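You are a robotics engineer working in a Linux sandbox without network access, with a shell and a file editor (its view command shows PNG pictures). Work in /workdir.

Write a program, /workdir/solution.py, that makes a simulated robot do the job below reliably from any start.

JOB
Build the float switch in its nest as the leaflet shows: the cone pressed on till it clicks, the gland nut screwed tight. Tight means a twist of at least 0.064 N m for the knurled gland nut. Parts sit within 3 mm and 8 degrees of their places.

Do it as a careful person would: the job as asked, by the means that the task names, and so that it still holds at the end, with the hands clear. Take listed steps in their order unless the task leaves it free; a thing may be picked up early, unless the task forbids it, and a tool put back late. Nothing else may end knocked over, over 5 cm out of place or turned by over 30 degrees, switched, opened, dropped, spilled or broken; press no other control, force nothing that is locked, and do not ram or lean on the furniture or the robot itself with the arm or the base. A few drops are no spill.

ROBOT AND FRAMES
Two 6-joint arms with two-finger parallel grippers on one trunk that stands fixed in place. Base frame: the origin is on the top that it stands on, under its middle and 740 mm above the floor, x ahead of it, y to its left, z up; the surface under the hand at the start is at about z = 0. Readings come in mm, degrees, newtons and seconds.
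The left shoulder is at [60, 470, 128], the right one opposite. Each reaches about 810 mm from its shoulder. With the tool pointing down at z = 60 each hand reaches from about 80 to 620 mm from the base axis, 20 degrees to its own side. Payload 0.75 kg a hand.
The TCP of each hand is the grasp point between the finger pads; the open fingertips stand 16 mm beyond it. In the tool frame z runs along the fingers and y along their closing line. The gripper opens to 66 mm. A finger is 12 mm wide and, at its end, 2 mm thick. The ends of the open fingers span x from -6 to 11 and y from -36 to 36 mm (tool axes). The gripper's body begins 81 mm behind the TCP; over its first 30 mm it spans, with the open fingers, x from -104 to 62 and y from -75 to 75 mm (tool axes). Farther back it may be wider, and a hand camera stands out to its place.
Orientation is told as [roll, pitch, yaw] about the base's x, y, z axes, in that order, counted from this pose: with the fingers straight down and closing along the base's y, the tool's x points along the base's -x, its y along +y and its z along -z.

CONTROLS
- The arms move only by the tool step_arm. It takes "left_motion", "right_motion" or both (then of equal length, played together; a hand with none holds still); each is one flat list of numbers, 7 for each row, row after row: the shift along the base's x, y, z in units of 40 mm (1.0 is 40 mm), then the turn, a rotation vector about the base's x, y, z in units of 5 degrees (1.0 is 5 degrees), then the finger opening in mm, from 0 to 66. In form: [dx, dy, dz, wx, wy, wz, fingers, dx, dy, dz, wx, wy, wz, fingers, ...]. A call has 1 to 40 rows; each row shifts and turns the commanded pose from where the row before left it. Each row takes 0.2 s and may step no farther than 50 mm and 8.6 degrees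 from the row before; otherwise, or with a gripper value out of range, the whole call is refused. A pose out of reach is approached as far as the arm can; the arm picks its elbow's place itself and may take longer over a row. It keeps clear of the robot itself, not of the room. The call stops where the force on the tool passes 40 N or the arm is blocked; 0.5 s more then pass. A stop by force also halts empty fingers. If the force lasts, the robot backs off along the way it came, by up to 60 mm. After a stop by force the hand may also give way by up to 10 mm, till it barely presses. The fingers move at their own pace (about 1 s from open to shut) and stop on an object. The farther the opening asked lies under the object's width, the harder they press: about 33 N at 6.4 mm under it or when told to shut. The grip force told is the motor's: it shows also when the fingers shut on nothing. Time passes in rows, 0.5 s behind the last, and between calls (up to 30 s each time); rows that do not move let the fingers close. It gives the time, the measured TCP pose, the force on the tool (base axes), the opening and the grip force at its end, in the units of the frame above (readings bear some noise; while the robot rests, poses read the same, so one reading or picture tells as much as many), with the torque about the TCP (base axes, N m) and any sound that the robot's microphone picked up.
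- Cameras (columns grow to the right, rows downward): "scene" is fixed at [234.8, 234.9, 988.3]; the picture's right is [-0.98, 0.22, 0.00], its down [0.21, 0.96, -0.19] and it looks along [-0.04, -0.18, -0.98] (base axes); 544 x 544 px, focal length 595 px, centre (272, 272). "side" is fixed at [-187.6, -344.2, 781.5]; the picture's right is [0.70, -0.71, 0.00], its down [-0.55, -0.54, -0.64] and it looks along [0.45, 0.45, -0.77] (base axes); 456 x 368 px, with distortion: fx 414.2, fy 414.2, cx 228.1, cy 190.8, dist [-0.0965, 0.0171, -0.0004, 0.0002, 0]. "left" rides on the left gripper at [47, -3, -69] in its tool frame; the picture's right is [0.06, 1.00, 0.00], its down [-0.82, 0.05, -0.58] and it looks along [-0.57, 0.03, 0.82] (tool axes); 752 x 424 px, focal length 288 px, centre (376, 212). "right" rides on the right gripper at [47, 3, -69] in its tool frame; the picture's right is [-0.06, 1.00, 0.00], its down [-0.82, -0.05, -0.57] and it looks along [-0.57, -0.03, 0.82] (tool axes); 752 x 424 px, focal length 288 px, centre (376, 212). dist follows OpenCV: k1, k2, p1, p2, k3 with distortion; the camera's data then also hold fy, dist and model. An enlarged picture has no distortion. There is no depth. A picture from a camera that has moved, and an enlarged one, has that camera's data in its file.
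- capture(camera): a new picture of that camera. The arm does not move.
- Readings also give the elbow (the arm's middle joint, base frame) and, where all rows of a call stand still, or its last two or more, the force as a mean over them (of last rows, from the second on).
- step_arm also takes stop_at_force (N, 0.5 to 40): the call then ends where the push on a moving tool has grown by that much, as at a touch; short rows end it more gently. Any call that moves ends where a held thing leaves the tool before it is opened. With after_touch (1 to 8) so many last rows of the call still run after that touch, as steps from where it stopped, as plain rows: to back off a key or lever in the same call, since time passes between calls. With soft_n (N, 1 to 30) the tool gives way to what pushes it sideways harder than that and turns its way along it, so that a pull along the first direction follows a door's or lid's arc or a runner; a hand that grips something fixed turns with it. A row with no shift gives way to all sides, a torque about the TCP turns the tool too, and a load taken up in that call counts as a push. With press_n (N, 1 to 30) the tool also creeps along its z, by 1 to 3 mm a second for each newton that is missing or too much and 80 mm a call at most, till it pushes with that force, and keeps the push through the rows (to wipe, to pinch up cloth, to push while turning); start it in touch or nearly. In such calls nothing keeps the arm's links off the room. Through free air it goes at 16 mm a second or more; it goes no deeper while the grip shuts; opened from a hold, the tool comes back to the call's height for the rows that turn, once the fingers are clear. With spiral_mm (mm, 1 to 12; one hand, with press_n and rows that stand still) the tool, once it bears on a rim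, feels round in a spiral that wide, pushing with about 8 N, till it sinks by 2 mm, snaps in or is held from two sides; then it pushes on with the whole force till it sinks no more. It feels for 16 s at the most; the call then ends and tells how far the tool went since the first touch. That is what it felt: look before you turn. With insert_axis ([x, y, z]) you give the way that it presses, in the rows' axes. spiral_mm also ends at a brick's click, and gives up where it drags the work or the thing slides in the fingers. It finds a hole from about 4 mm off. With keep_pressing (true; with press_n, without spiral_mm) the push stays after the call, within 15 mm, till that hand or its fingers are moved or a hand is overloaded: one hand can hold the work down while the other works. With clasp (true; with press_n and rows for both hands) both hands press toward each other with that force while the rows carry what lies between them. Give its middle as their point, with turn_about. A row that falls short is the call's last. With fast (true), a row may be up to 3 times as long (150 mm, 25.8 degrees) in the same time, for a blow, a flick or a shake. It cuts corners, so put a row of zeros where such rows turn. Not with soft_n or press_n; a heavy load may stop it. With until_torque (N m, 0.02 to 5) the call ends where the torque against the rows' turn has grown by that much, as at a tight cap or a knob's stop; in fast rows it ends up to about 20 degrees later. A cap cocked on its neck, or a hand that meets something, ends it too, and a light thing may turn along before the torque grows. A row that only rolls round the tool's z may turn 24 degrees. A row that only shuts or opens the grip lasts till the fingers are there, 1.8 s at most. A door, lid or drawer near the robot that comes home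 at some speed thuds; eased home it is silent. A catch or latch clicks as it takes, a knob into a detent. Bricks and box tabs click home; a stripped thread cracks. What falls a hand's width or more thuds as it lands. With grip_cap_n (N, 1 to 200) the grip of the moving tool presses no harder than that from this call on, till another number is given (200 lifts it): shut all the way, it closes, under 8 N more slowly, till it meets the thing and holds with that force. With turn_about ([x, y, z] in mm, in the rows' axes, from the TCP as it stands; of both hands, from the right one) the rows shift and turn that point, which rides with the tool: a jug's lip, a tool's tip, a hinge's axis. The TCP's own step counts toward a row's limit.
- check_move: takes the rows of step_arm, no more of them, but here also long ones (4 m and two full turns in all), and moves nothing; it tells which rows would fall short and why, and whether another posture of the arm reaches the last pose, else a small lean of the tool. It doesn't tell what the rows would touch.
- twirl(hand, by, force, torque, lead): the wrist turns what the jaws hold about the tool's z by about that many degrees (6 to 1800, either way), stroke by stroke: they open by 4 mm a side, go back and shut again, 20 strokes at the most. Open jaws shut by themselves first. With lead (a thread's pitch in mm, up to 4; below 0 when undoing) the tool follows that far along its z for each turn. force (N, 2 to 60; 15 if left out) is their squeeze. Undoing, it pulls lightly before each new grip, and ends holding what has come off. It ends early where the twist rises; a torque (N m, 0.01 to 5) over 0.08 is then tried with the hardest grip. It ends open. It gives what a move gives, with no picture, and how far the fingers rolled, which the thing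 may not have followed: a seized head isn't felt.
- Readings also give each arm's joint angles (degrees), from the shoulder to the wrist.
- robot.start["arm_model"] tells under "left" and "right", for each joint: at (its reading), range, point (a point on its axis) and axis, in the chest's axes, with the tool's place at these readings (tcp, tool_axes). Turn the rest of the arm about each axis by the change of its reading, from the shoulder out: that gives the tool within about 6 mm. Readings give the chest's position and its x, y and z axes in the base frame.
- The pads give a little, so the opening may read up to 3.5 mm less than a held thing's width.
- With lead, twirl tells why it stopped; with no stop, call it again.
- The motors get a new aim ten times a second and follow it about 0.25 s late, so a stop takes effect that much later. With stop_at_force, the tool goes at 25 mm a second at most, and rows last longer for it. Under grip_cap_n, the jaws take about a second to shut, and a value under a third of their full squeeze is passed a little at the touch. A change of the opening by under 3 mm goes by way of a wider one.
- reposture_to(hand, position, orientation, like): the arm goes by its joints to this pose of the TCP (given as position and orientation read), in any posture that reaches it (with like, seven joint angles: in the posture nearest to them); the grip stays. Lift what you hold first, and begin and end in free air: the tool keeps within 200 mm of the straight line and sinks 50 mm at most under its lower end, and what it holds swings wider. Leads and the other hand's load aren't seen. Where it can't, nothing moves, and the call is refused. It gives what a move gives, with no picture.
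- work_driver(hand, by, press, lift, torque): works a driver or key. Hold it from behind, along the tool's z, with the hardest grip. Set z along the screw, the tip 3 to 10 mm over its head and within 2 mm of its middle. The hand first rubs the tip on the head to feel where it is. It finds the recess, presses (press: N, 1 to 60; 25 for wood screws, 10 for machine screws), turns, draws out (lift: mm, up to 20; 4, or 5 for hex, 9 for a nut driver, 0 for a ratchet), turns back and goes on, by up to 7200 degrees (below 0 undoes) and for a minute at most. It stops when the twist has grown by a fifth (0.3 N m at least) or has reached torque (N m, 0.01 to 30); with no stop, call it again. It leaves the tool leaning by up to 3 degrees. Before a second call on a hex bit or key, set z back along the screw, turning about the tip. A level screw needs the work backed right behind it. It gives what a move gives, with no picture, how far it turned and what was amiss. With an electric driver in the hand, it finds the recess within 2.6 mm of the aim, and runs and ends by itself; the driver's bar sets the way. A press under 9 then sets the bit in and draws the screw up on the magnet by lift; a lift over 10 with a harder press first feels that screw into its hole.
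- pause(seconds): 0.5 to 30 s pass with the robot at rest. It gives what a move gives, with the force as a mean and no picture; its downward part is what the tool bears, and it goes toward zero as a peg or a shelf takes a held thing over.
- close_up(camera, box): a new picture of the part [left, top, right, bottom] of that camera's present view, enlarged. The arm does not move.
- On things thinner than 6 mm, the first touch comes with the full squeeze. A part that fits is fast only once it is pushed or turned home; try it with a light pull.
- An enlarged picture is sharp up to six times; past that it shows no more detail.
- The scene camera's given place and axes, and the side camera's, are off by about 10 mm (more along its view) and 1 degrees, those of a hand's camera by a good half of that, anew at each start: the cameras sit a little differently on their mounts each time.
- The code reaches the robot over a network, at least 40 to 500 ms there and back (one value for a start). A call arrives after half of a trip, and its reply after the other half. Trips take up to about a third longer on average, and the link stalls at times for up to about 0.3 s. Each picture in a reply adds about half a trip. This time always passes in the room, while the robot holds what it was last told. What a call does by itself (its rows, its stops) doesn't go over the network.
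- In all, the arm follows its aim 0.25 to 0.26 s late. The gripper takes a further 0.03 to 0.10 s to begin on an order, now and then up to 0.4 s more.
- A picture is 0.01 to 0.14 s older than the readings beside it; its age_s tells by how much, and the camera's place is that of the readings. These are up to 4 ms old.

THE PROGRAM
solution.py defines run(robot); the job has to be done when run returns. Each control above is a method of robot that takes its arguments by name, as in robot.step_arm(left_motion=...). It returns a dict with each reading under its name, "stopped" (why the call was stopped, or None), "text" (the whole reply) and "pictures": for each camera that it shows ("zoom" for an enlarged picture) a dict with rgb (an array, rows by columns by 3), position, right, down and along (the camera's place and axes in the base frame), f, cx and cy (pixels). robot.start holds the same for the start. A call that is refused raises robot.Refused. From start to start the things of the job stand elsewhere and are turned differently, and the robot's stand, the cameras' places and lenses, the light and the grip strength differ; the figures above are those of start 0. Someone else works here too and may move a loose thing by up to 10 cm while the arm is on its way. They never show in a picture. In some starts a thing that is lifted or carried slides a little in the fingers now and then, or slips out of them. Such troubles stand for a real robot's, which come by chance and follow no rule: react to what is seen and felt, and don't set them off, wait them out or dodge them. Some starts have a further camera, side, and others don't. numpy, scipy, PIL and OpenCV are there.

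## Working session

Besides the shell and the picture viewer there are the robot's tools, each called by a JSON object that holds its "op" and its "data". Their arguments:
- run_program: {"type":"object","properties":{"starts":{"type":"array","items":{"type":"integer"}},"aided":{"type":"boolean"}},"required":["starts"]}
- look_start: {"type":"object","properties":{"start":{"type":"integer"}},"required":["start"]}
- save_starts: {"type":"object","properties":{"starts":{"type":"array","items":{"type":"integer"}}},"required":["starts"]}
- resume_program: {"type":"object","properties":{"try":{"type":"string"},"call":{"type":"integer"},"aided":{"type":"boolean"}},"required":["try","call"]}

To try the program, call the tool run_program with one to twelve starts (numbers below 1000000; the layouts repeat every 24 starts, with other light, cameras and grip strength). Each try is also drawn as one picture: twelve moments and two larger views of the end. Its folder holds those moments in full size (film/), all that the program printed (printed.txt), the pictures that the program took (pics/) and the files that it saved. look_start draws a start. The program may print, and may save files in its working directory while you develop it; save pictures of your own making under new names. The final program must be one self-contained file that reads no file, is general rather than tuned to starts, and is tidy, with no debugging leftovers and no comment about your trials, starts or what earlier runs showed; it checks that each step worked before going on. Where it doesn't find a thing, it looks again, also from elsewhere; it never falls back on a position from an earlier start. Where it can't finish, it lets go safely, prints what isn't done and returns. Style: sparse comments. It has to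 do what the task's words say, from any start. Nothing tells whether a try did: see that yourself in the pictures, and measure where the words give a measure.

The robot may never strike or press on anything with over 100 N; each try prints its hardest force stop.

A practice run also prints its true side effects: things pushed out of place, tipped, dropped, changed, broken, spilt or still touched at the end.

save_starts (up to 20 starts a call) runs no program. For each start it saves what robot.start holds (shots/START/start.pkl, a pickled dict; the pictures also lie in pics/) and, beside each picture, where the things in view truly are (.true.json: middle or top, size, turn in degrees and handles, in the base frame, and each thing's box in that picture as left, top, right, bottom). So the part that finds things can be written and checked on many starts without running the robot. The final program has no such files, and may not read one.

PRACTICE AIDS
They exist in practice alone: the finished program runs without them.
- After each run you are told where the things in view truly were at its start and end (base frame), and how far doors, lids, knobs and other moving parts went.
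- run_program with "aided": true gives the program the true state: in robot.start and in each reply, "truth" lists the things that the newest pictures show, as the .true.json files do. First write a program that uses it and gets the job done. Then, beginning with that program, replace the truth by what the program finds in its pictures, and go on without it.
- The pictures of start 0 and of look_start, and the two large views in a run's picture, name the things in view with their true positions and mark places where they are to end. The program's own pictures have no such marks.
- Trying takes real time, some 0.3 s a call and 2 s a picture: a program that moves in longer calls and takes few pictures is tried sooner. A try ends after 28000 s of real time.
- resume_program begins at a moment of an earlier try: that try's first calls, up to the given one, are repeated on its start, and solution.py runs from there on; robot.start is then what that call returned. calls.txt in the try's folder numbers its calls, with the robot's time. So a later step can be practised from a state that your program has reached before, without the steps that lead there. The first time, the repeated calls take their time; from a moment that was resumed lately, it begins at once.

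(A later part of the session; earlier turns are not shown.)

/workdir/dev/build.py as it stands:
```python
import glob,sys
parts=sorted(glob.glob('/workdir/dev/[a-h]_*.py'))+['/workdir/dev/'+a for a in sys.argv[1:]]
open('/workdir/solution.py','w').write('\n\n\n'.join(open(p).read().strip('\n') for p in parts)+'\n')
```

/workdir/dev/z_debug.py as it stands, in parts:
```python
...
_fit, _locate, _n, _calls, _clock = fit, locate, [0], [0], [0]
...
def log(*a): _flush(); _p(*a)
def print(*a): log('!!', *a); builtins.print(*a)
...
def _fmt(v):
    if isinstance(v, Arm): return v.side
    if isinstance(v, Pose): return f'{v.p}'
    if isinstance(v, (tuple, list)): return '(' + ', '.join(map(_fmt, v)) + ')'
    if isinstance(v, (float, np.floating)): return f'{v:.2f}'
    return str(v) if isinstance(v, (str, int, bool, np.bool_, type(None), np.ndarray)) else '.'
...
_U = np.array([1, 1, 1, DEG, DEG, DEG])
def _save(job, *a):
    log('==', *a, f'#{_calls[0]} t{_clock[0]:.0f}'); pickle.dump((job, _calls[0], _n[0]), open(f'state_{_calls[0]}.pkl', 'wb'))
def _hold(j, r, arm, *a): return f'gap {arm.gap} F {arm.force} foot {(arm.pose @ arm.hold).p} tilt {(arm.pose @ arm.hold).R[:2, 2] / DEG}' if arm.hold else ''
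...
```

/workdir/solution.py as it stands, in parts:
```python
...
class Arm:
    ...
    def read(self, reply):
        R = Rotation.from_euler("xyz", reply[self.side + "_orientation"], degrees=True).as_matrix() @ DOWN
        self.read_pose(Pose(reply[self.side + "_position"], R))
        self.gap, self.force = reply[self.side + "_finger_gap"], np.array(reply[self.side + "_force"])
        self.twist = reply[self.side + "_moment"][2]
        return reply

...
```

```bash
cd /workdir && cat dev/g_bench.py dev/f_calibrate.py
```

```text
# ---------------------------------------------------------------- the bench: looking at it and moving over it

def cube(middle, half):
    return middle + half * np.array([(x, y, z) for x in (-1, 1) for y in (-1, 1) for z in (-1, 1)], float)


class Bench:
    PARKINGS = (0, 35, -35, 60)

    def __init__(self, robot):
        self.robot = robot
        self.arms = {side: Arm(robot, side) for side in ("left", "right")}
        self.pictures = robot.start["pictures"]
        self.calibration = Calibration(self.arms.values(), self.pictures)
        self.gains, self.loose, self.built = {}, {}, {}
        self.fixed = [(0, 0, 50, 45), (0, 0, 45, 60), (0, 0, 35, 100)]
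        for arm in self.arms.values():
            x, y, _ = arm.linkage.shoulder
            self.fixed += [(x, y, 108, 25), (x, y, 80, 170), (x - 120, y, 85, 85)]
        self.overview = self.pictures["scene"]
        self.leaflet = None

    # -- what stands where

    def place(self, name):
        if name in self.built:
            return self.calibration.place("nest") @ self.built[name]
        return self.calibration.place(self.loose.get(name, name))

    def missing(self, name):
        return name not in {*self.loose, *self.built, *(arm.held for arm in self.arms.values())}

    def posts(self, without=()):
        posts = []
        for name in {*self.loose, *self.built} - {*without}:
            x, y, z = self.place(name).p
            sizes = {"nest": [(74, 10), (37, 20)], "rest": [(31, 14)]}.get(name) or [PARTS[name][1:3]]
            posts += [(x, y, radius, z + height) for radius, height in sizes]
        return posts

    def hand_balls(self, arm, gap=None, load=None):
        balls = hand_balls(arm.opening if gap is None else gap)
        name, hold = load or (arm.held, arm.hold)
        if name:
            part = PARTS[name]
            size = min(part.radius, part.height / 2 + 2, 15)
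            ring = [(part.radius - size) * np.array([math.cos(a), math.sin(a)]) for a in np.arange(8) * math.pi / 4]
            centres = hold([(*xy, z) for xy in ring for z in (size - 2, part.height / 2)])
            balls = np.vstack([balls, np.column_stack([centres, np.full(len(centres), size)])])
        return balls

    def arm_balls(self, arm):
        return arm.linkage.balls(arm.stance[None], self.hand_balls(arm))[0][0]

    def other(self, arm):
        return self.arms["left" if arm.side == "right" else "right"]

    def room(self, arm, gap=None, load=None, without=(), alone=False):
        other = np.zeros((0, 4)) if alone else self.arm_balls(self.other(arm))
        return Room(arm.linkage, self.hand_balls(arm, gap, load), self.fixed, self.posts(without), self.leaflet, other)

    # -- moving

    def travel(self, arm, goal, without=(), comfort=50):
        room = self.room(arm, without=without)
        start, end = arm.stance, arm.linkage.stance(goal)
        corners, clear = room.route(start, end, comfort)
        if clear < min(4, room.clearance([start, end]).min() - 3):
            raise Failed(f"there is no clear way for the {arm.side} arm")
        if not arm.glide(arm.path(corners, goal)):
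            raise Failed(f"the {arm.side} arm was stopped on its way")

    def park(self, arm, inward=0):
        """Folds an arm up beside the bench, out of the cameras' and the other arm's way."""
        bearing = -math.copysign(DEG, arm.linkage.shoulder[1]) * inward
        stances = np.array([(bearing + b * DEG, radius, z, roll * DEG, 0) for b in (0, -15, 15, -30, 30)
                            for radius, z in ((250, 280), (250, 340)) for roll in (0, -90, 90)])
        merit = np.minimum(self.room(arm, alone=True).clearance(stances), 70) - 0.5 * np.arange(len(stances))
        goal = arm.linkage.pose(stances[np.argmax(merit)])
        if norm(goal.p - arm.pose.p) > 30:
            self.travel(arm, goal, comfort=70)

    # -- looking

    def view_of(self, eye, picture):
        view = View(picture, self.calibration.camera(eye), self.gains.get(eye))
        self.gains[eye] = view.gain
        return view

    def view(self, eye, around=None):
        """A new picture; enlarged round some points, if they are given."""
        if around is not None:
            whole = self.view_of(eye, self.pictures[eye])
            uv = np.clip(whole.project(around), 0, whole.size)
            share = max(*np.ptp(uv, axis=0) / whole.size, 0.2 if eye == "scene" else 0.36)
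        if around is None or share > 0.85:
            reply = self.robot.capture(camera=eye)
            picture = self.pictures[eye] = reply["pictures"][eye]
            self.gains.pop(eye, None)
        else:
            half = whole.size * share / 2
            middle = np.clip((uv.min(0) + uv.max(0)) / 2, half, whole.size - half)
            reply = self.robot.close_up(camera=eye, box=[int(v) for v in (*middle - half, *middle + half)])
            picture = reply["pictures"]["zoom"]
        if eye in self.arms:
            self.arms[eye].read_pose(View.told_camera(picture) @ self.calibration.told[eye].inv())
        return self.view_of(eye, picture)

    def hiders(self, eye, name, near):
        """The known things that may stand between a camera and the named thing."""
        things = [(SHAPES[n], self.place(n)) for n in {*self.loose, *self.built, "mast"} - {name, "rest"}
                  if norm(self.place(n).p - near) < 130]
        if eye in self.arms:
            arm = self.arms[eye]
            things.append((fingers(arm.gap), arm.pose))
            if arm.held and arm.held != name:
                things.append((SHAPES[arm.held], arm.pose @ arm.hold))
        return things

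    def blind(self, eye, view):
        """Marks where a picture shows the robot or the leaflet."""
        mask = np.zeros(view.image.shape[:2], np.uint8)
        foot, axis, radius = POLE
        balls = [(*foot + axis * t, radius) for t in range(-60, 600, 12)]
        balls += [(x, y, z, 0.9 * r) for x, y, r, h in self.fixed for z in (h / 4, h * 0.6)]
        balls += [ball for arm in self.arms.values() if arm.side != eye for ball in self.arm_balls(arm) + [0, 0, 0, 12]]
        for *centre, radius in balls:
            if view.camera.inv()(centre)[2] > radius:
                cv2.circle(mask, [int(v) for v in view.project(centre)], int(radius * view.scale(centre)), 1, -1)
        corners = [self.leaflet(leaflet_face(np.linspace(-214, 214, 12), np.linspace(-8, 310, 12)))]
        corners.append(self.leaflet(LEAFLET.corners))
        outlines = [np.vstack(corners)]
        if eye in self.arms:
            outlines += [self.arms[eye].pose(solid.corners) for solid in fingers(self.arms[eye].gap)]
        for points in outlines:
            points = points[view.camera.inv()(points)[:, 2] > 5]
            if len(points) > 2:
                cv2.fillConvexPoly(mask, cv2.convexHull(view.project(points).astype(np.int32)), 1)
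        return mask

    def identify(self, eye, view, name, guess, doubt):
        """Fits a thing near a guess; gives nothing unless it shows clearly."""
        hiders = self.hiders(eye, name, guess.p)
        pose, score = locate(view, SHAPES[name], guess, min(2.5 * doubt[:2].max() + 6, 70), hiders)
        if score < 0.25:
            return None
        spread = np.r_[2 + doubt[2] / 2, 2 + doubt[2] / 2, doubt[2:] + [0.3, 0.003, 0.003, 0]]
        yaws = [0]
        if name in ("nest", "carrier", "rest"):
            spread[5] = max(spread[5], 0.03) if doubt[5] < 0.2 else 0.15
            yaws = [0] if doubt[5] < 0.2 else np.arange(0, math.pi, math.pi / 8)
        found = max((fit(view, SHAPES[name], pose.moved(np.r_[np.zeros(5), yaw]), spread, hiders, 80) for yaw in yaws),
                    key=lambda f: f.support)
        return found if found.support > 0.3 and found.count >= 20 else None

    def enter(self, eye, name, camera, found, anew):
        if anew:
            self.loose[name] = name if name == "nest" else (name, len(self.calibration.sightings))
        self.calibration.note(eye, self.loose[name], camera, found)

    def sight(self, eye, name, margin):
        """Looks at a loose thing where it is thought to be, learns from that, and gives its pose as seen."""
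        if name in self.built:
            nest = self.sight(eye, "nest", 3)
            return nest and upright(nest.p, nest.yaw) @ self.built[name]
        guess, doubt = self.place(name), self.calibration.doubt(eye, self.loose[name])
        size = (75, 75, 12) if name == "nest" else (PARTS[name].radius,) * 2 + (PARTS[name].height / 2,)
        view = self.view(eye, cube(guess.p + UP * size[2], np.array(size) + margin + 2 * doubt[:3]))
        found = self.identify(eye, view, name, guess, doubt + [margin / 3, margin / 3, 0, 0, 0, 0])
        if found:
            moved = name != "nest" and norm((found.pose.p - guess.p)[:2] / doubt[:2]) > 5
            self.enter(eye, name, view.camera, found, moved)
            return self.calibration.camera(eye) @ view.camera.inv() @ found.pose

    def sight_fingers(self, arm, picture=None):
        if picture is None:
            view = self.view(arm.side, arm.pose(cube(np.array([2, 0, 0]), np.array([12, arm.gap / 2 + 8, 18]))))
        else:
            view = self.view_of(arm.side, picture)
        view.camera = self.calibration.mount(arm.side)
        slot = self.calibration.slots[arm.side]
        spread = np.sqrt(np.diag(self.calibration.covariance)[slot]) + np.array([0.5] * 3 + [0.002] * 3)
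        found = fit(view, fingers(arm.gap), Pose(), spread, tries=200)
        if found.support > 0.45:
            self.calibration.note(arm.side, "fingers", view.camera, found)
        return found.support > 0.45

    def sight_mast(self):
        doubt = self.calibration.doubt("scene", "mast")
        view = self.view("scene", cube(UP * 20, 70 + 1.5 * doubt[0]))
        top = [([Lathe("black", [(0, 46), (44, 46), (36, 100), (0, 100)])], Pose())]
        guesses = [Pose((x, y, 0)) for x in np.arange(-2, 3) * doubt[0] for y in np.arange(-2, 3) * doubt[1]]
        found = max((fit(view, SHAPES["mast"], guess, [8, 8, 3, 0.01, 0.01, 0.01], [(s, guess) for s, _ in top])
                     for guess in guesses), key=lambda f: f.support)
        if found.support > 0.35:
            self.calibration.note("scene", "mast", view.camera, found)

    def sight_leaflet(self):
        self.leaflet, score = find_leaflet(self.view_of("scene", self.overview))
        if score < 0.3:
            self.leaflet = Pose((0, 0, -1000))

    def sight_nest_floor(self, eye):
        """The ball shows bright on the nest's dark floor, if it lies there."""
        nest = self.place("nest")
        view = self.view(eye, cube(nest.p + UP * 15, 40))
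        grid = np.stack(np.meshgrid(*[np.arange(-48, 49) / 2] * 2, [21.5]), -1)[:, :, 0]
        light = view.sample(view.project(nest(grid)))[..., 1]
        radius = np.hypot(grid[..., 0], grid[..., 1])
        bright = ramp(light / np.median(light[radius < 24]), 1.3, 1.8) * (radius < 24)
        disc = (radius[33:-33, 33:-33] < 7.5).astype(float)
        score = cv2.filter2D(bright.astype(float), -1, disc / disc.sum()) * (radius < 16)
        if score.max() > 0.3:
            self.built["ball"] = Pose(grid[score > 0.93 * score.max()].mean(0) * [1, 1, 0] + UP * 8)

    def search(self, eye):
        """Looks for the missing things in one wide picture, and makes sure of each in an enlarged one."""
        view = self.view(eye)
        if eye == "scene":
            self.overview = self.pictures[eye]
        blind = self.blind(eye, view)
        for name in BLOBS:
            if name == "ball" and self.missing(name) and "nest" in self.loose and not self.built:
                self.sight_nest_floor(eye)
            if not self.missing(name):
                continue
            taken = np.array(self.posts()).reshape(-1, 4) * [1, 1, 0.7, 1]
            view.camera = self.calibration.camera(eye)
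            looks = 0
            for spot, _ in blobs(view, *BLOBS[name], blind):
                if (np.hypot(*(taken[:, :2] - spot[:2]).T) < taken[:, 2]).any():
                    continue
                close = self.view(eye, cube(spot + UP * BLOBS[name][1], 1.2 * BLOBS[name][3] + 20))
                doubt = np.array([3, 3, 3, 0.01, 0.01, 1.0]) * ([1] * 6 if eye == "scene" else [2.5, 2.5, 2, 3, 3, 1])
                rivals = ("cup", "cone") if name in ("cup", "cone") else (name,)
                fits = [(self.identify(eye, close, n, Pose(spot), doubt), n) for n in rivals]
                found, seen = max(fits, key=lambda f: f[0].support if f[0] else 0)
                if found and self.missing(seen):
                    self.enter(eye, seen, close.camera, found, True)
                taken, looks = np.vstack([taken, [*spot[:2], 12, 0]]), looks + 1
                if not self.missing(name) or looks == 4:
                    break

    def lookouts(self):
        """Names cameras to search with: the one above, with the arms out of its way, then the hands' over the bench."""
        for inward in self.PARKINGS:
            for arm in sorted(self.arms.values(), key=lambda a: -self.room(a).clearance(a.stance)[0]):
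                self.park(arm, inward)
            yield "scene"
        for arm in self.arms.values():
            self.park(self.other(arm))
            for bearing, radius in ((25, 330), (55, 250), (55, 420), (85, 400), (85, 250), (115, 380)):
                bearing = -math.copysign(bearing * DEG, arm.linkage.shoulder[1])
                stances = np.array([(bearing, radius, z, roll * DEG, 0) for z in (230, 300) for roll in (0, -60, 60)])
                clear = self.room(arm).clearance(stances)
                if clear.max() > 40:
                    self.travel(arm, arm.linkage.pose(stances[np.argmax(clear > 40)]), comfort=70)
                    yield arm.side

    def survey(self, names):
        for eye in self.lookouts():
            self.search(eye)
            if not any(map(self.missing, names)):
                return

    def free_spots(self):
        """Places where the mat lies bare, those near the nest first."""
        view = self.view_of("scene", self.overview)
        spots = np.stack(np.meshgrid(np.arange(0, 450, 35), np.arange(-385, 400, 35), [0.0]), -1).reshape(-1, 3)
        uv = view.project(spots[:, None] + 45 * np.array([(x, y, 0) for x in (-1, 0, 1) for y in (-1, 0, 1)]))
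        bare = ((likeness("mat", view.sample(uv)) > 0.5) & view.within(uv)).all(1)
        spots = spots[bare & (post_distance(np.column_stack([spots, spots[:, 2]]), self.posts() + self.fixed) > 60)]
        return sorted(spots, key=lambda spot: norm(spot - self.place("nest").p))
# ---------------------------------------------------------------- self-calibration

class Calibration:
    """Fits the cameras' places, the joints' zero offsets and the things' places to all sightings so far."""
    FLOOR = {"scene": (0.7, 0.7, 3, 0.01, 0.01, 0.005), "hand": (0.6, 0.6, 0.8, 0.005, 0.005, 0.005),
             "fingers": (0.2, 0.2, 0.4, 0.004, 0.004, 0.004)}

    def __init__(self, arms, pictures):
        self.arms = {arm.side: arm for arm in arms}
        self.told = {"scene": View.told_camera(pictures["scene"])}
        self.values, self.spreads, self.slots, self.sightings = np.zeros(0), np.zeros(0), {}, []
        self.add("scene", np.zeros(6), [10, 10, 15] + [1.0 * DEG] * 3)
        for arm in arms:
            self.told[arm.side] = arm.told.inv() @ View.told_camera(pictures[arm.side])
            self.add(arm.side, np.zeros(6), [5] * 3 + [0.6 * DEG] * 3)
            self.add((arm.side, "joints"), np.zeros(6), [2.0 * DEG] * 6)

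    def add(self, key, values, spreads):
        self.slots[key] = slice(len(self.values), len(self.values) + len(values))
        self.values, self.spreads = np.r_[self.values, values], np.r_[self.spreads, spreads]
        self.covariance = np.diag(self.spreads ** 2)

    def mount(self, eye):
        return self.told[eye].moved(self.values[self.slots[eye]])

    def camera(self, eye):
        return self.mount(eye) if eye == "scene" else self.arms[eye].pose @ self.mount(eye)

    def place(self, key):
        if key not in self.slots:
            return Pose()
        x, y, yaw = self.values[self.slots[key]]
        return upright((x, y, 0), yaw)

    def linearise(self, eye, q, key, relative):
        """A sighting's misfit, and how that changes with the values."""
        J = np.zeros((6, len(self.values)))
        tool = Pose()
        if q is not None:
            tool, axes, places = self.arms[eye].linkage.chain(q + self.values[self.slots[eye, "joints"]])
        camera = tool @ self.mount(eye)
        seen = camera @ relative
        J[:, self.slots[eye]] = np.block([[tool.R, np.cross(tool.R.T, seen.p - camera.p).T], [np.zeros((3, 3)), tool.R]])
        if q is not None:
            J[:, self.slots[eye, "joints"]] = np.hstack([np.cross(axes, seen.p - places), axes]).T
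        place = self.place(key)
        if key in self.slots:
            J[[0, 1, 5], self.slots[key]] = -np.eye(3)
        if key not in ("nest", "fingers"):
            place, J[5] = upright(place.p, seen.yaw), 0
        return place.to(seen), J

    def doubt(self, eye, key):
        """How far from its place (3 shifts, 3 turns) a thing may show in a camera."""
        q = None if eye == "scene" else self.arms[eye].q
        _, J = self.linearise(eye, q, key, self.camera(eye).inv() @ self.place(key))
        return np.sqrt(np.diag(J @ self.covariance @ J.T) + np.square(self.FLOOR["hand"]))

    def note(self, eye, key, camera, found):
        """Adds a sighting. That of the fingers is made in the tool's frame."""
        kind = "scene" if eye == "scene" else "fingers" if key == "fingers" else "hand"
        if key not in self.slots and key not in ("fingers", "mast"):
            self.add(key, [*found.pose.p[:2], found.pose.yaw], [np.inf] * 3)
        noise = np.linalg.inv(found.information + np.diag([1e-4] * 3 + [1.0] * 3)) + np.diag(np.square(self.FLOOR[kind]))
        q = self.arms[eye].q if kind == "hand" else None
        self.sightings.append((eye, q, key, camera.inv() @ found.pose, np.linalg.inv(noise)))
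        for step in range(5):
            H, pull = np.diag(self.spreads ** -2.0 + 1e-9), -self.values / self.spreads ** 2
            for k, (*sighting, weight) in enumerate(self.sightings):
                misfit, J = self.linearise(*sighting)
                if step or k + 1 < len(self.sightings):
                    weight = weight / (1 + misfit @ weight @ misfit / 20)
                H += J.T @ weight @ J
                pull -= J.T @ weight @ misfit
            self.covariance = np.linalg.inv(H)
            self.values = self.values + self.covariance @ pull
        for side, arm in self.arms.items():
            arm.offsets = self.values[self.slots[side, "joints"]]
```

```bash
cd /workdir && cat dev/c_fit.py dev/d_room.py
```

```text
# ---------------------------------------------------------------- pictures

def ramp(x, low, high):
    return np.clip((x - low) / (high - low), 0, 1)


class View:
    """A picture with its camera. Colours are scaled so that the bench mat looks the same in any light."""
    MAT = np.array([62.0, 118.0, 86.0])

    def __init__(self, picture, camera=None, gain=None):
        self.camera = camera or self.told_camera(picture)
        self.f = float(picture["f"])
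        self.centre = np.array([picture["cx"], picture["cy"]], float) - 0.5
        raw = np.asarray(picture["rgb"], np.float32)
        self.size = np.array(raw.shape[1::-1])
        self.gain = self.mat_gain(raw) if gain is None else gain
        self.image = cv2.GaussianBlur(raw, (0, 0), 0.7) * self.gain.astype(np.float32)

    @staticmethod
    def told_camera(picture):
        u, _, v = np.linalg.svd(np.column_stack([picture[k] for k in ("right", "down", "along")]))
        return Pose(picture["position"], u @ v)

    @classmethod
    def mat_gain(cls, raw):
        small = cv2.blur(raw, (5, 5))[::4, ::4].reshape(-1, 3)
        green = small[(small[:, 1] > 1.3 * small[:, 0]) & (small[:, 1] > 1.08 * small[:, 2]) & (small[:, 1] > 25)]
        return cls.MAT / np.median(green, 0) if len(green) > 200 else np.ones(3)

    def project(self, points):
        local = self.camera.inv()(points)
        return self.centre + self.f * local[..., :2] / np.maximum(local[..., 2:], 1e-3)

    def rays(self, uv):
        xy = (np.asarray(uv, float) - self.centre) / self.f
        return unit(np.concatenate([xy, np.ones_like(xy[..., :1])], -1)) @ self.camera.R.T

    def on_level(self, uv, z):
        rays = self.rays(uv)
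        return self.camera.p + rays * (z - self.camera.p[2]) / rays[..., 2:]

    def within(self, uv, margin=0):
        return ((uv >= margin) & (uv <= self.size - 1 - margin)).all(-1)

    def scale(self, point):
        """Pixels per mm at a point."""
        return self.f / max(self.camera.inv()(point)[2], 1.0)

    def sample(self, uv, image=None):
        uv = uv.astype(np.float32)
        return cv2.remap(self.image if image is None else image, uv[..., 0], uv[..., 1], cv2.INTER_LINEAR,
                         borderMode=cv2.BORDER_REPLICATE)


def likeness(colour, rgb):
    """How well (0 to 1) colours fit a colour's name."""
    r, g, b = rgb[..., 0] + 4, rgb[..., 1] + 4, rgb[..., 2] + 4
    if colour == "orange":
        return ramp(r / g, 1.1, 1.35) * ramp(r / b, 1.5, 2.2)
    if colour == "blue":
        return ramp(b / r, 1.5, 2.0) * ramp(b / g, 1.2, 1.5)
    if colour == "tan":
        return ramp(r / b, 1.3, 1.55) * ramp(r / g, 1.35, 1.22) * ramp(r / g, 0.95, 1.05)
    if colour == "dark":
        return ramp(g - r, 42, 15) * ramp(g, 105, 75) * ramp(b / r, 2.0, 1.6) * ramp(r / b, 1.9, 1.45)
    mat = ramp(g / r, 1.25, 1.55) * ramp(g / b, 1.05, 1.2)
    if colour == "mat":
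        return mat
    plain = (1 - mat) * ramp(r / b, 1.9, 1.45) * ramp(b / r, 2.0, 1.55)
    if colour == "black":
        return ramp(g, 85, 55) * np.maximum(plain, ramp(g, 45, 30) * ramp(r / b, 1.9, 1.45) * ramp(b / r, 2.0, 1.55))
    if colour == "white":
        return plain * ramp(g, 90, 150)
    return plain


class Fit:
    def __init__(self, pose, support=0.0, count=0, information=None):
        self.pose, self.support, self.count, self.information = pose, support, count, information


def visible_edges(view, solids, pose, hiders, spacing):
    """Edge points in view: place, pixel, pixel normal, colour, and whether the thing lies on either side."""
    eye = pose.inv()(view.camera.p)
    step = spacing / view.scale(pose.p)
    parts = [solid.edges(eye, step) for solid in solids]
    colours = np.concatenate([[solid.colour] * len(part) for solid, part in zip(solids, parts)])
    edges = np.vstack(parts)
    points = pose(edges[:, :3])
    uv = view.project(points)
    along = view.project(points + 0.1 * edges[:, 3:6] @ pose.R.T) - uv
    lifted = points + 0.15 * edges[:, 6:] @ pose.R.T - view.camera.p
    far = np.linalg.norm(lifted, axis=1)
    keep = view.within(uv, 3) & (np.linalg.norm(along, axis=1) > 0.02 * view.scale(pose.p))
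    keep[keep] = depth_of([(solids, pose), *hiders], view.camera.p, unit(lifted[keep])) > far[keep] - 0.1
    points, uv, colours, far = points[keep], uv[keep], colours[keep], far[keep]
    normal = unit(along[keep][:, ::-1] * [1, -1])
    own, free = [], np.ones(len(uv), bool)
    for side in (-2.0, 2.0):
        rays = view.rays(uv + side * normal)
        own.append(np.isfinite(depth_of([(solids, pose)], view.camera.p, rays)))
        free &= depth_of(hiders, view.camera.p, rays) > far - 1
    return points[free], uv[free], normal[free], colours[free], np.column_stack(own)[free]


def edge_candidates(view, uv, normal, colours, own, reach, best=4):
    """For each edge point the offsets and weights of the likeliest picture edges along its normal."""
    offsets = np.arange(-reach - 3, reach + 4, dtype=float)
    tangent = normal[:, ::-1] * [1, -1]
    line = uv[:, None] + offsets[:, None] * normal[:, None]
    profile = sum(view.sample(line + k * tangent[:, None]) for k in (-2.4, -0.8, 0.8, 2.4)) / 4
    slope = np.linalg.norm(profile[:, 2:] - profile[:, :-2], axis=2)
    left, mid, right = slope[:, 1:-3], slope[:, 2:-2], slope[:, 3:-1]
    weight = mid ** 2 / (mid ** 2 + 12.0 ** 2) * ((mid >= left) & (mid > right)) * view.within(line[:, 3:-3], 1)
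    sides = profile[:, :-6], profile[:, 6:]
    for colour in set(colours):
        rows = colours == colour
        like = [likeness(colour, side[rows]) for side in sides]
        mat = [likeness("mat", side[rows]) for side in sides]
        factor = 0.1 + 0.9 * np.maximum(*like)
        for k in (0, 1):
            factor = factor * np.where(own[rows, k, None], 1 - 0.8 * mat[k], 1 - 0.5 * like[k])
        weight[rows] *= factor
    place = offsets[3:-3] + np.clip((left - right) / (2 * np.minimum(left + right - 2 * mid, -1e-6)), -0.5, 0.5)
    order = np.argsort(-weight, axis=1)[:, :best]
    return np.take_along_axis(place, order, 1), np.take_along_axis(weight, order, 1)


def pixel_jacobian(view, points, normal, origin):
    local = view.camera.inv()(points)
    push = np.column_stack([normal, -(normal * local[:, :2]).sum(1) / local[:, 2]]) * view.f / local[:, 2:]
    push = push @ view.camera.R.T
    return np.hstack([push, np.cross(points - origin, push)])


def fit(view, solids, guess, spread, hiders=(), tries=40):
    """Fits a shape to the edges in a picture. spread is the guess's doubt: 3 shifts (mm), 3 turns (rad)."""
    spread = np.array(spread, float)
    prior = np.diag(1 / spread ** 2)
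    pose, result = guess, Fit(guess)
    random = np.random.default_rng(0)
    for stage in range(4):
        points, uv, normal, colours, own = visible_edges(view, solids, pose, hiders, 5.0)
        if len(uv) < 12:
            return Fit(guess)
        J = pixel_jacobian(view, points, normal, pose.p)
        doubt = np.percentile(np.linalg.norm(J * spread, axis=1), 80)
        reach = int(np.clip(2.2 * doubt, 5, 70)) if stage == 0 else (8, 4, 4)[stage - 1]
        place, weight = edge_candidates(view, uv, normal, colours, own, reach, 6 if stage == 0 else 3)
        back = pose.to(guess)
        steps = np.zeros((tries if stage == 0 else 1, 6))
        steps[1:] = random.normal(size=(len(steps) - 1, 6)) * spread
        outer = (J[:, :, None] * J[:, None]).reshape(-1, 36)
        for width in np.geomspace(max(reach / 5, 1.2), 1.5 if stage == 0 else 0.8, 10 if stage == 0 else 5):
            miss = place - (steps @ J.T)[:, :, None]
            w = weight * np.exp(-0.5 * (miss / width) ** 2)
            w /= w.sum(2, keepdims=True) + 0.1
            information = (w.sum(2) @ outer).reshape(-1, 6, 6) / (3 * width) ** 2
            pull = (w * place).sum(2) @ J / (3 * width) ** 2 + prior @ back
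            steps = np.linalg.solve(information + prior, pull[..., None])[..., 0]
        miss = place - (steps @ J.T)[:, :, None]
        match = (weight * np.exp(-0.5 * (miss / 1.3) ** 2)).max(2)
        k = np.argmax(match.sum(1) - (((steps - back) / spread) ** 2).sum(1))
        pose = pose.moved(steps[k])
        result = Fit(pose, float(match[k].mean()), len(uv), information[k])
    return result


def locate(view, solids, guess, reach, hiders=()):
    """Slides a shape's coloured silhouette up to reach mm across the picture; gives the best pose and its score."""
    edges = np.vstack([solid.edges(guess.inv()(view.camera.p), 4.0)[:, :3] for solid in solids])
    outline = view.project(guess(edges))
    low, high = outline.min(0), outline.max(0)
    cell = max((high - low).max() / 60, 0.7)
    scale = view.scale(guess.p) / cell
    band, shift = max(2, int(4 * scale)), int(math.ceil(reach * scale))
    pad = band + shift + 1
    u, v = (low[k] + cell * np.arange(-pad, (high - low)[k] / cell + pad) for k in (0, 1))
    grid = np.stack(np.meshgrid(u, v), -1)
    rgb = view.sample(grid, cv2.blur(view.image, (int(cell) | 1,) * 2))
    seen = view.within(grid)
    if hiders:
        seen &= (depth_of(hiders, view.camera.p, view.rays(grid).reshape(-1, 3)) > norm(guess.p - view.camera.p)
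                 ).reshape(seen.shape)
    inner = grid[shift:len(v) - shift, shift:len(u) - shift]
    rays = view.rays(inner).reshape(-1, 3)
    depths = np.array([depth_of([([solid], guess)], view.camera.p, rays).reshape(inner.shape[:2]) for solid in solids])
    body = np.isfinite(depths.min(0))
    rim = ndimage.binary_dilation(body, iterations=band) & ~body

    def total(image, mask):
        return cv2.matchTemplate((image * seen).astype(np.float32), mask.astype(np.float32), cv2.TM_CCORR)

    def area(mask):
        return np.maximum(total(1, mask), 0.4 * mask.sum() + 1e-6)

    like = [likeness(solid.colour, rgb) for solid in solids]
    inside = sum(total(image, body & (depths.argmin(0) == k)) for k, image in enumerate(like)) / area(body)
    score = inside - 0.7 * total(like[0], rim) / area(rim)
    row, column = np.unravel_index(np.argmax(score), score.shape)
    middle = guess(edges.mean(0))
    ray = view.rays(view.project(middle) + cell * np.array([column - shift, row - shift]))
    axis = guess.R[:, 2] if abs(guess.R[:, 2] @ ray) > 0.4 else UP
    spot = view.camera.p + ray * ((middle - view.camera.p) @ axis) / (ray @ axis)
    return guess.shifted(spot - middle), float(score[row, column])


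def find_leaflet(view):
    """Searches, coarse to fine, for the face with paper inside its edges and mat outside."""
    evidence = (likeness("white", view.image) - likeness("mat", view.image)).astype(np.float32)
    across, up = np.linspace(-190, 190, 12), np.linspace(20, 280, 6)
    best = np.zeros(3)
    for reach, step, span, notch, band in ((700, 28, 180, 8, 26), (32, 8, 8, 2, 12), (8, 2, 2, 0.5, 6)):
        inside = [leaflet_face(across, [band]), leaflet_face([band - 210, 210 - band], up),
                  leaflet_face(across[1::3], up[1:4])]
        outside = [leaflet_face(across, [-2 * band]), leaflet_face([-210 - band, 210 + band], up)]
        points = np.vstack(inside + outside)
        signs = np.where(np.arange(len(points)) < sum(map(len, inside)), 1.0, -1.0)
        shifts = np.arange(-reach, reach + 1, step)
        spots = np.stack(np.meshgrid(shifts, shifts, [0]), -1).reshape(-1, 3) + [*best[:2], 0]
        options = []
        for yaw in best[2] + np.arange(-span, span + notch, notch) * DEG:
            uv = view.project(spots[:, None] + upright((0, 0, 0), yaw)(points))
            scores = (view.sample(uv, evidence) * view.within(uv)) @ signs / len(signs)
            options.append((scores.max(), *spots[scores.argmax(), :2], yaw))
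        score, *best = max(options)
    return upright((*best[:2], 0), best[2]), score


def blobs(view, colour, level, inner, outer, blind):
    """Spots on the bench, best first, where a disc or ring of a colour lies with mat around it."""
    cell = 2.5 if outer < 40 else 5.0
    grid = np.stack(np.meshgrid(np.arange(-450, 750, cell), np.arange(-750, 750, cell), [level]), -1)[:, :, 0]
    uv = view.project(grid)
    blur = max(0.4 * cell * view.scale(view.on_level(view.centre, 0)), 0.3)
    rgb = view.sample(uv, cv2.GaussianBlur(view.image, (0, 0), blur))
    seen = (view.within(uv) & (view.sample(uv, blind) == 0)).astype(np.float32)
    like, mat = likeness(colour, rgb), likeness("mat", rgb)
    size = math.ceil((1.3 * outer + 14) / cell)
    r = cell * np.hypot(*np.mgrid[-size:size + 1, -size:size + 1])

    def mean(image, mask):
        mask = mask.astype(np.float32) / mask.sum()
        return cv2.filter2D(image * seen, -1, mask) / np.maximum(cv2.filter2D(seen, -1, mask), 0.6)

    score = mean(like, (r >= inner) & (r <= outer)) * (0.2 + 0.8 * mean(mat, (r > 1.3 * outer + 5) & (r <= size * cell)))
    if inner:
        score *= mean(mat, r < inner - 6)
    peaks = (score == ndimage.maximum_filter(score, int(outer / cell) * 2 + 3)) & (score > 0.12)
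    order = np.argsort(-score[peaks])
    return list(zip(grid[peaks][order] * [1, 1, 0], score[peaks][order]))


# ---------------------------------------------------------------- the arms' geometry and the room around them

class Linkage:
    """An arm's geometry. Its joints: bearing, rise, elbow, and the wrist's roll, pitch and roll.

    A stance is a tool pose with a level closing line: bearing and radius from the shoulder, height, roll and lean.
    """
    AXES = np.array([(0, 0, 1), (0, -1, 0), (0, 1, 0), (1, 0, 0), (0, 1, 0), (1, 0, 0)], float)
    FLANGE = np.array([(0, 0, 1), (0, 1, 0), (-1, 0, 0)], float)
    LINKS = np.array([(130, 26, 0, 32), (170, 34, 0, 32), (210, 42, 0, 32), (250, 48, 0, 34), (290, 45, 0, 42),
                      (306, 0, 0, 44), (306, 0, 50, 42), (306, 0, 100, 30), (306, 0, 140, 30), (306, 0, 180, 32),
                      (306, 0, 220, 36), (306, 0, 260, 38)], float)

    def __init__(self, model, chest):
        points = np.array(model["point"]) + chest
        self.shoulder = points[1]
        self.upper, self.fore = norm(points[3] - points[1]), norm(points[5] - points[3])
        self.hand = norm(model["tcp"] + chest - points[5])

    def chain(self, q):
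        """The tool's pose, and each joint's axis and place."""
        R, p, axes, places = np.eye(3), self.shoulder, [], []
        for angle, axis, length in zip(q, self.AXES, (0, self.upper, self.fore, 0, 0, self.hand)):
            axes.append(R @ axis)
            places.append(p)
            R = R @ turn(axis * angle)
            p = p + R[:, 0] * length
        return Pose(p, R @ self.FLANGE), np.array(axes), np.array(places)

    def bends(self, radius, height):
        """Rise and elbow angle that put the wrist at this radius and height from the shoulder."""
        u, f, d = self.upper, self.fore, np.hypot(radius, height)
        rise = np.arctan2(height, radius) + np.arccos(np.clip((u * u + d * d - f * f) / (2 * u * d), -1, 1))
        return rise, np.arccos(np.clip((d * d - u * u - f * f) / (2 * u * f), -1, 1))

    def joints(self, pose):
        x, y, z = pose.p - self.hand * pose.R[:, 2] - self.shoulder
        bearing = math.atan2(y, x)
        rise, elbow = self.bends(math.hypot(x, y), z)
        M = turn((0, rise - elbow, 0)) @ turn(-UP * bearing) @ pose.R @ self.FLANGE.T
        return np.array([bearing, rise, elbow, math.atan2(M[1, 0], -M[2, 0]), math.acos(np.clip(M[0, 0], -1, 1)),
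                         math.atan2(M[0, 1], M[0, 2])])

    def stance(self, pose):
        x, y, _ = pose.p - self.shoulder
        bearing, yaw = math.atan2(y, x), math.atan2(-pose.R[0, 1], pose.R[1, 1])
        return np.array([bearing, math.hypot(x, y), pose.p[2], wrap(yaw - bearing), math.asin(pose.R[2, 0])])

    def tools(self, stances):
        bearing, radius, z, roll, lean = stances.T
        c, s, cl, sl = np.cos(bearing + roll), np.sin(bearing + roll), np.cos(lean), np.sin(lean)
        p = np.column_stack([radius * np.cos(bearing), radius * np.sin(bearing), z]) + [*self.shoulder[:2], 0]
        return p, np.array([[-c * cl, -s, -c * sl], [-s * cl, c, -s * sl], [sl, 0 * c, -cl]]).transpose(2, 0, 1)

    def pose(self, stance):
        return Pose(*(v[0] for v in self.tools(stance[None])))

    def balls(self, stances, hand):
        """Spheres (x, y, z, radius) that cover the arm in each stance, and how far (roughly mm) it is within reach."""
        p, R = self.tools(stances)
        wrist = p - self.hand * R[:, :, 2] - self.shoulder
        radius, outward = np.hypot(*wrist[:, :2].T), unit(wrist * [1, 1, 0])
        rise, elbow = self.bends(radius, wrist[:, 2])
        along, back, fore = (np.cos(a)[:, None] * outward + np.outer(np.sin(a), UP)
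                             for a in (rise, rise + math.pi / 2, rise - elbow))
        links = self.LINKS[:, :3] @ np.stack([along, back, fore], 1) + self.shoulder
        centres = np.concatenate([links, p[:, None] + hand[:, :3] @ R.transpose(0, 2, 1)], 1)
        radii = np.tile(np.r_[self.LINKS[:, 3], hand[:, 3]], (len(p), 1))
        pitch = np.arccos(np.clip((fore * R[:, :, 2]).sum(1), -1, 1))
        leeway = [2 * (self.upper + self.fore - 5 - np.linalg.norm(wrist, axis=1)), radius - 100,
                  300 * (122 * DEG - pitch), 300 * (pitch - 20 * DEG), 300 * (168 * DEG - abs(stances[:, 3])),
                  300 * (165 * DEG - abs(stances[:, 0]))]
        return np.dstack([centres, radii]).astype(np.float32), np.min(leeway, 0)


def hand_balls(gap):
    body = [(0, 0, -100, 24), (47, 0, -72, 18), (40, 0, -100, 20), (-45, 0, -105, 24), (-85, 0, -108, 26),
            (-115, 0, -115, 30), (0, 0, -140, 42), (0, 0, -195, 48)]
    for side in (-1, 1):
        body += [(0, 30 * side, -100, 24), (0, 60 * side, -100, 22)]
        body += [(x, side * (gap / 2 + y), z, r) for x, y, z, r in
                 ((2.5, 1, 12, 4.5), (2, 3, 3, 7), (1, 7, -10, 11), (-1, 12, -28, 16), (-5, 14, -55, 22))]
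    return np.array(body, float)


def leaflet_face(across, up):
    """Points on the leaflet's printed face, counted from the middle of its bottom edge."""
    across, up = (v.ravel() for v in np.meshgrid(across, up))
    return np.column_stack([across, 0.5 * up - 96.5, np.maximum(0.866 * up, 0)])


LEAFLET = Block("white", np.vstack([leaflet_face([-210, 210], [0, 306]), [(-210, 100, 0), (210, 100, 0)],
                                    [(-210, 62, 265), (210, 62, 265)]]))
POLE = np.array([-4.0, 0, 110]), unit(np.array([-0.335, 0, 1])), 17.0


def post_distance(balls, posts):
    """From each sphere to the nearest of some upright cylinders (x, y, radius, height)."""
    if not len(posts):
        return np.full(balls.shape[:-1], np.inf)
    x, y, radius, height = np.array(posts, np.float32).T
    aside = np.hypot(balls[..., :1] - x, balls[..., 1:2] - y) - radius
    above = balls[..., 2:3] - height
    distance = np.hypot(np.maximum(aside, 0), np.maximum(above, 0)) + np.minimum(np.maximum(aside, above), 0)
    return distance.min(-1) - balls[..., 3]


class Room:
    """What one arm must keep clear of: fixed posts, loose things as posts, the leaflet, the pole and the other arm."""

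    def __init__(self, linkage, hand, fixed, loose, leaflet, other):
        self.linkage, self.hand = linkage, hand
        self.fixed, self.loose, self.leaflet, self.other = fixed, loose, leaflet, other

    def clearance(self, stances):
        """The least distance to anything in each stance. Distances to the small loose things count double."""
        balls, leeway = self.linkage.balls(np.atleast_2d(stances), self.hand)
        centres, radii = balls[..., :3], balls[..., 3]
        foot, axis, radius = POLE
        local = self.leaflet.inv()(centres)
        hand = balls[:, -len(self.hand):]
        distances = [post_distance(hand, self.fixed), 2 * post_distance(hand, self.loose),
                     np.linalg.norm(np.cross(centres - foot, axis), axis=-1) - radius - radii,
                     (local @ LEAFLET.planes[:, :3].T + LEAFLET.planes[:, 3]).max(-1) - radii]
        if len(self.other):
            squares = ((centres ** 2).sum(-1)[..., None] + (self.other[:, :3] ** 2).sum(-1)
                       - 2 * centres @ self.other[:, :3].T)
            distances.append((np.sqrt(np.abs(squares)) - self.other[:, 3]).min(-1) - radii)
        return np.minimum(np.hstack(distances).min(1), 2 * leeway)

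    def route(self, start, goal, comfort):
        """Corner stances from start to goal that keep their distance, and the least clearance on the way."""
        scale = np.array([400, 1, 1, 100, 400.0])
        share = ((np.arange(10) + 0.5) / 10)[:, None]
        random = np.random.default_rng(0)

        def judge(vias):
            corners = np.concatenate([np.tile(start, (len(vias), 1, 1)), vias, np.tile(goal, (len(vias), 1, 1))], 1)
            legs = np.diff(corners, axis=1)
            stances = corners[:, :-1, None] + share * legs[:, :, None]
            clear = self.clearance(stances.reshape(-1, 5)).reshape(stances.shape[:3])
            lack = np.maximum(1 - clear / comfort, 0)
            cost = (1 + 10 * lack ** 2).mean(2) * np.linalg.norm(legs * scale, axis=2)
            return cost.sum(1) + 100 * np.maximum(ends - clear.min((1, 2)), 0), clear.min((1, 2))

        ends = min(0.6 * comfort, *self.clearance([start, goal]))
        best = start + np.array([[1 / 3], [2 / 3]]) * (goal - start)
        cost, clear = judge(best[None])
        if clear[0] >= comfort:
            return [start, goal], clear[0]
        high = np.array([start, goal])
        high[:, 2] = max(start[2], goal[2])
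        for attempt in range(3):
            for spread in (140, 140, 90, 60, 40, 25, 15):
                vias = random.normal(size=(60, 2, 5)) * (random.random((60, 2, 5)) < 0.5) * spread / scale
                vias[:30] += best
                vias[30:] += high if spread > 100 else best
                vias[0], vias[30] = best, high
                vias[..., 2] = np.maximum(vias[..., 2], min(start[2], goal[2]))
                cost, clear = judge(vias)
                best = vias[np.argmin(cost)]
            if clear[np.argmin(cost)] > min(ends - 3, 10):
                break
        return [start, *best, goal], clear[np.argmin(cost)]
```

```bash
cd /workdir && python3 - <<'E'
s=open('dev/z_debug.py').read()
s=s.replace("def _save(job, *a):","""import sys, types
_mod = sys.modules['sol'] = types.ModuleType('sol')
for _k, _v in list(globals().items()):
    if isinstance(_v, type) and _v.__module__ == __name__: _v.__module__ = 'sol'; setattr(_mod, _k, _v)
def _save(job, *a):""")
s=s.replace("log('==', *a, f'#{_calls[0]} t{_clock[0]:.0f}'); pickle.dump((job, _calls[0], _n[0]), open(f'state_{_calls[0]}.pkl', 'wb'))",
"""log('==', _fmt(a), f'#{_calls[0]} t{_clock[0]:.0f}')
    try: pickle.dump((job, _calls[0], _n[0]), open(f'state_{_calls[0]}.pkl', 'wb'))
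    except Exception as e: log('no state', e)""")
open('dev/z_debug.py','w').write(s)
E
python3 dev/build.py z_debug.py && python3 -c "
import runpy; g=runpy.run_path('solution.py'); print('ok')" ; rm -f log.txt; cat dev/n_base.py | head -30
```

```text
ok
import numpy as np, math, cv2
from scipy.spatial.transform import Rotation
np.set_printoptions(precision=2, suppress=True, linewidth=200)
DOWN = np.diag([-1.0, 1.0, -1.0]); DEG=math.pi/180
out=open('log.txt','w',buffering=1)
def P(*a): print(*a,file=out)
class H:
    def __init__(s,robot,side='left'):
        s.robot=robot; s.side=side; s.r=robot.start; s.op=0
        s.z=s.R[:,2].copy()
    @property
    def R(s): return Rotation.from_euler('xyz',s.r[s.side+'_orientation'],degrees=True).as_matrix()@DOWN
    @property
    def p(s): return np.array(s.r[s.side+'_position'])
    @property
    def roll(s): return s.r[s.side+'_joint angles'][6]
    def show(s,tag):
        r=s.r; k=s.side
        extra=[l for l in r['text'].split('\n') if not l.startswith(('left_','right_','chest','clock','left joints allow','right joints allow'))]
        P(f"{tag:10s} t {r['clock']:.1f} p",s.p,'o',np.array(r[k+'_orientation']),'roll',s.roll,'F',np.array(r.get(k+'_mean force',r[k+'_force'])),'M',np.array(r[k+'_moment']),'gap',r[k+'_finger_gap'],r[k+'_gripper_force'],extra or '')
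    def go(s,rows,tag='',**o):
        m=[]
        for dz,ang in rows: m+=[*(s.z*dz/40),*(s.z*ang/5),s.op]
        s.r=s.robot.step_arm(**{s.side+'_motion':[float(v) for v in m]},**o); s.show(tag); return s.r
    def truth(s,cam=None):
        r=s.robot.capture(camera=cam or s.side)
        T=r.get('truth')
        if isinstance(T,dict): T=T.get('things',T)
        P('   truth',[(t['name'].split()[-1],t['centre'],t['yaw'],t['tilt']) if isinstance(t,dict) else t for t in (T or []) if not isinstance(t,dict) or t['name'].split()[-1] in('nut','cone','cup','carrier')])
        return r
```

{"op": "run_program", "data": {"starts": [23,4]}}

```text
start 23: the program ran to its end; ended at 729 s after 495 calls; force stops 0; side effects: none; picture: runs/023_start23/film.png
truly, at the start (base frame, mm): float cup middle [110.0, -56.0, 25.0], turned 130.0 degrees; ball guide middle [161.0, 285.0, 25.0], turned -83.0 degrees; steel ball middle [192.0, -115.0, 10.0], turned -170.0 degrees; microswitch carrier middle [281.0, 21.0, 13.0], turned 50.0 degrees; float gasket middle [118.0, 161.0, 4.0], turned 167.0 degrees; float cone middle [264.0, 357.0, 30.0], turned 177.0 degrees; knurled gland nut middle [218.0, 149.0, 11.0], turned 64.0 degrees; ball rest middle [200.0, -170.0, 6.0], turned 90.0 degrees
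truly, at the end (base frame, mm): float cup middle [240.0, 501.0, 25.0], turned 21.0 degrees; ball guide middle [271.0, 438.0, 14.0], turned -7.0 degrees; steel ball middle [192.0, -115.0, 10.0], turned -170.0 degrees; microswitch carrier middle [281.0, 21.0, 13.0], turned 50.0 degrees; float gasket middle [118.0, 161.0, 4.0], turned 167.0 degrees; float cone middle [264.0, 357.0, 30.0], turned 177.0 degrees; knurled gland nut middle [218.0, 149.0, 11.0], turned 64.0 degrees; ball rest middle [200.0, -170.0, 6.0], turned 90.0 degrees; leaflet middle [-164.0, 54.0, 133.0], turned 91.0 degrees
the ball guide doesn't sit in its place; trying again
the ball guide isn't to be seen; trying again
the ball guide isn't to be seen; trying again
the ball guide isn't where it was; trying again
the ball guide isn't where it was; trying again
^^
  File "solution.py", line 1640, in run
    self.attempt(self.add, name)
    ~~~~~~~~~~~~^^^^^^^^^^^^^^^^
  File "solution.py", line 1613, in attempt
    return step(*parts)
  File "solution.py", line 1707, in g
    try: r = f(self, *a, **k)
             ~^^^^^^^^^^^^^^^
  File "solution.py", line 1629, in add
    if self.pick(name):
       ~~~~~~~~~^^^^^^
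  File "solution.py", line 1707, in g
    try: r = f(self, *a, **k)
             ~^^^^^^^^^^^^^^^
  File "solution.py", line 1310, in pick
    raise Failed(f"the {part.title} isn't to be seen")
sol.Failed: the ball guide isn't to be seen

start 4: the program ran to its end; ended at 684 s after 447 calls; force stops 0; side effects: fs guide on the floor; picture: runs/023_start4/film.png
truly, at the start (base frame, mm): float cup middle [147.0, -329.0, 25.0], turned -4.0 degrees; ball guide middle [-40.0, 188.0, 25.0], turned 178.0 degrees; steel ball middle [89.0, 22.0, 18.0], turned 57.0 degrees; microswitch carrier middle [60.0, -242.0, 13.0], turned 101.0 degrees; float gasket middle [256.0, 31.0, 4.0], turned -117.0 degrees; float cone middle [226.0, -90.0, 30.0], turned 5.0 degrees; knurled gland nut middle [137.0, 278.0, 11.0], turned -170.0 degrees; ball rest middle [150.0, -220.0, 6.0], turned 90.0 degrees
truly, at the end (base frame, mm): float cup middle [123.0, 108.0, 25.0], turned -130.0 degrees; ball guide middle [717.0, -219.0, -726.0], turned 81.0 degrees; steel ball middle [34.0, 140.0, 10.0], turned 57.0 degrees; microswitch carrier middle [60.0, -242.0, 13.0], turned 101.0 degrees; float gasket middle [256.0, 31.0, 4.0], turned -117.0 degrees; float cone middle [226.0, -90.0, 30.0], turned 5.0 degrees; knurled gland nut middle [137.0, 278.0, 11.0], turned -170.0 degrees
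the ball guide isn't where it was; trying again
the ball guide doesn't sit in its place; trying again
the ball guide isn't to be seen; trying again
the ball guide isn't to be seen; trying again
the ball guide isn't to be seen; trying again
^^^^^^^^^^^^^
  File "solution.py", line 1613, in attempt
    return step(*parts)
  File "solution.py", line 1707, in g
    try: r = f(self, *a, **k)
             ~^^^^^^^^^^^^^^^
  File "solution.py", line 1629, in add
    if self.pick(name):
       ~~~~~~~~~^^^^^^
  File "solution.py", line 1707, in g
    try: r = f(self, *a, **k)
             ~^^^^^^^^^^^^^^^
  File "solution.py", line 1326, in pick
    place = self.look_at(arm, name, 20)
  File "solution.py", line 1349, in look_at
    raise Failed(f"the {PARTS[name].title} isn't where it was")
sol.Failed: the ball guide isn't where it was
```

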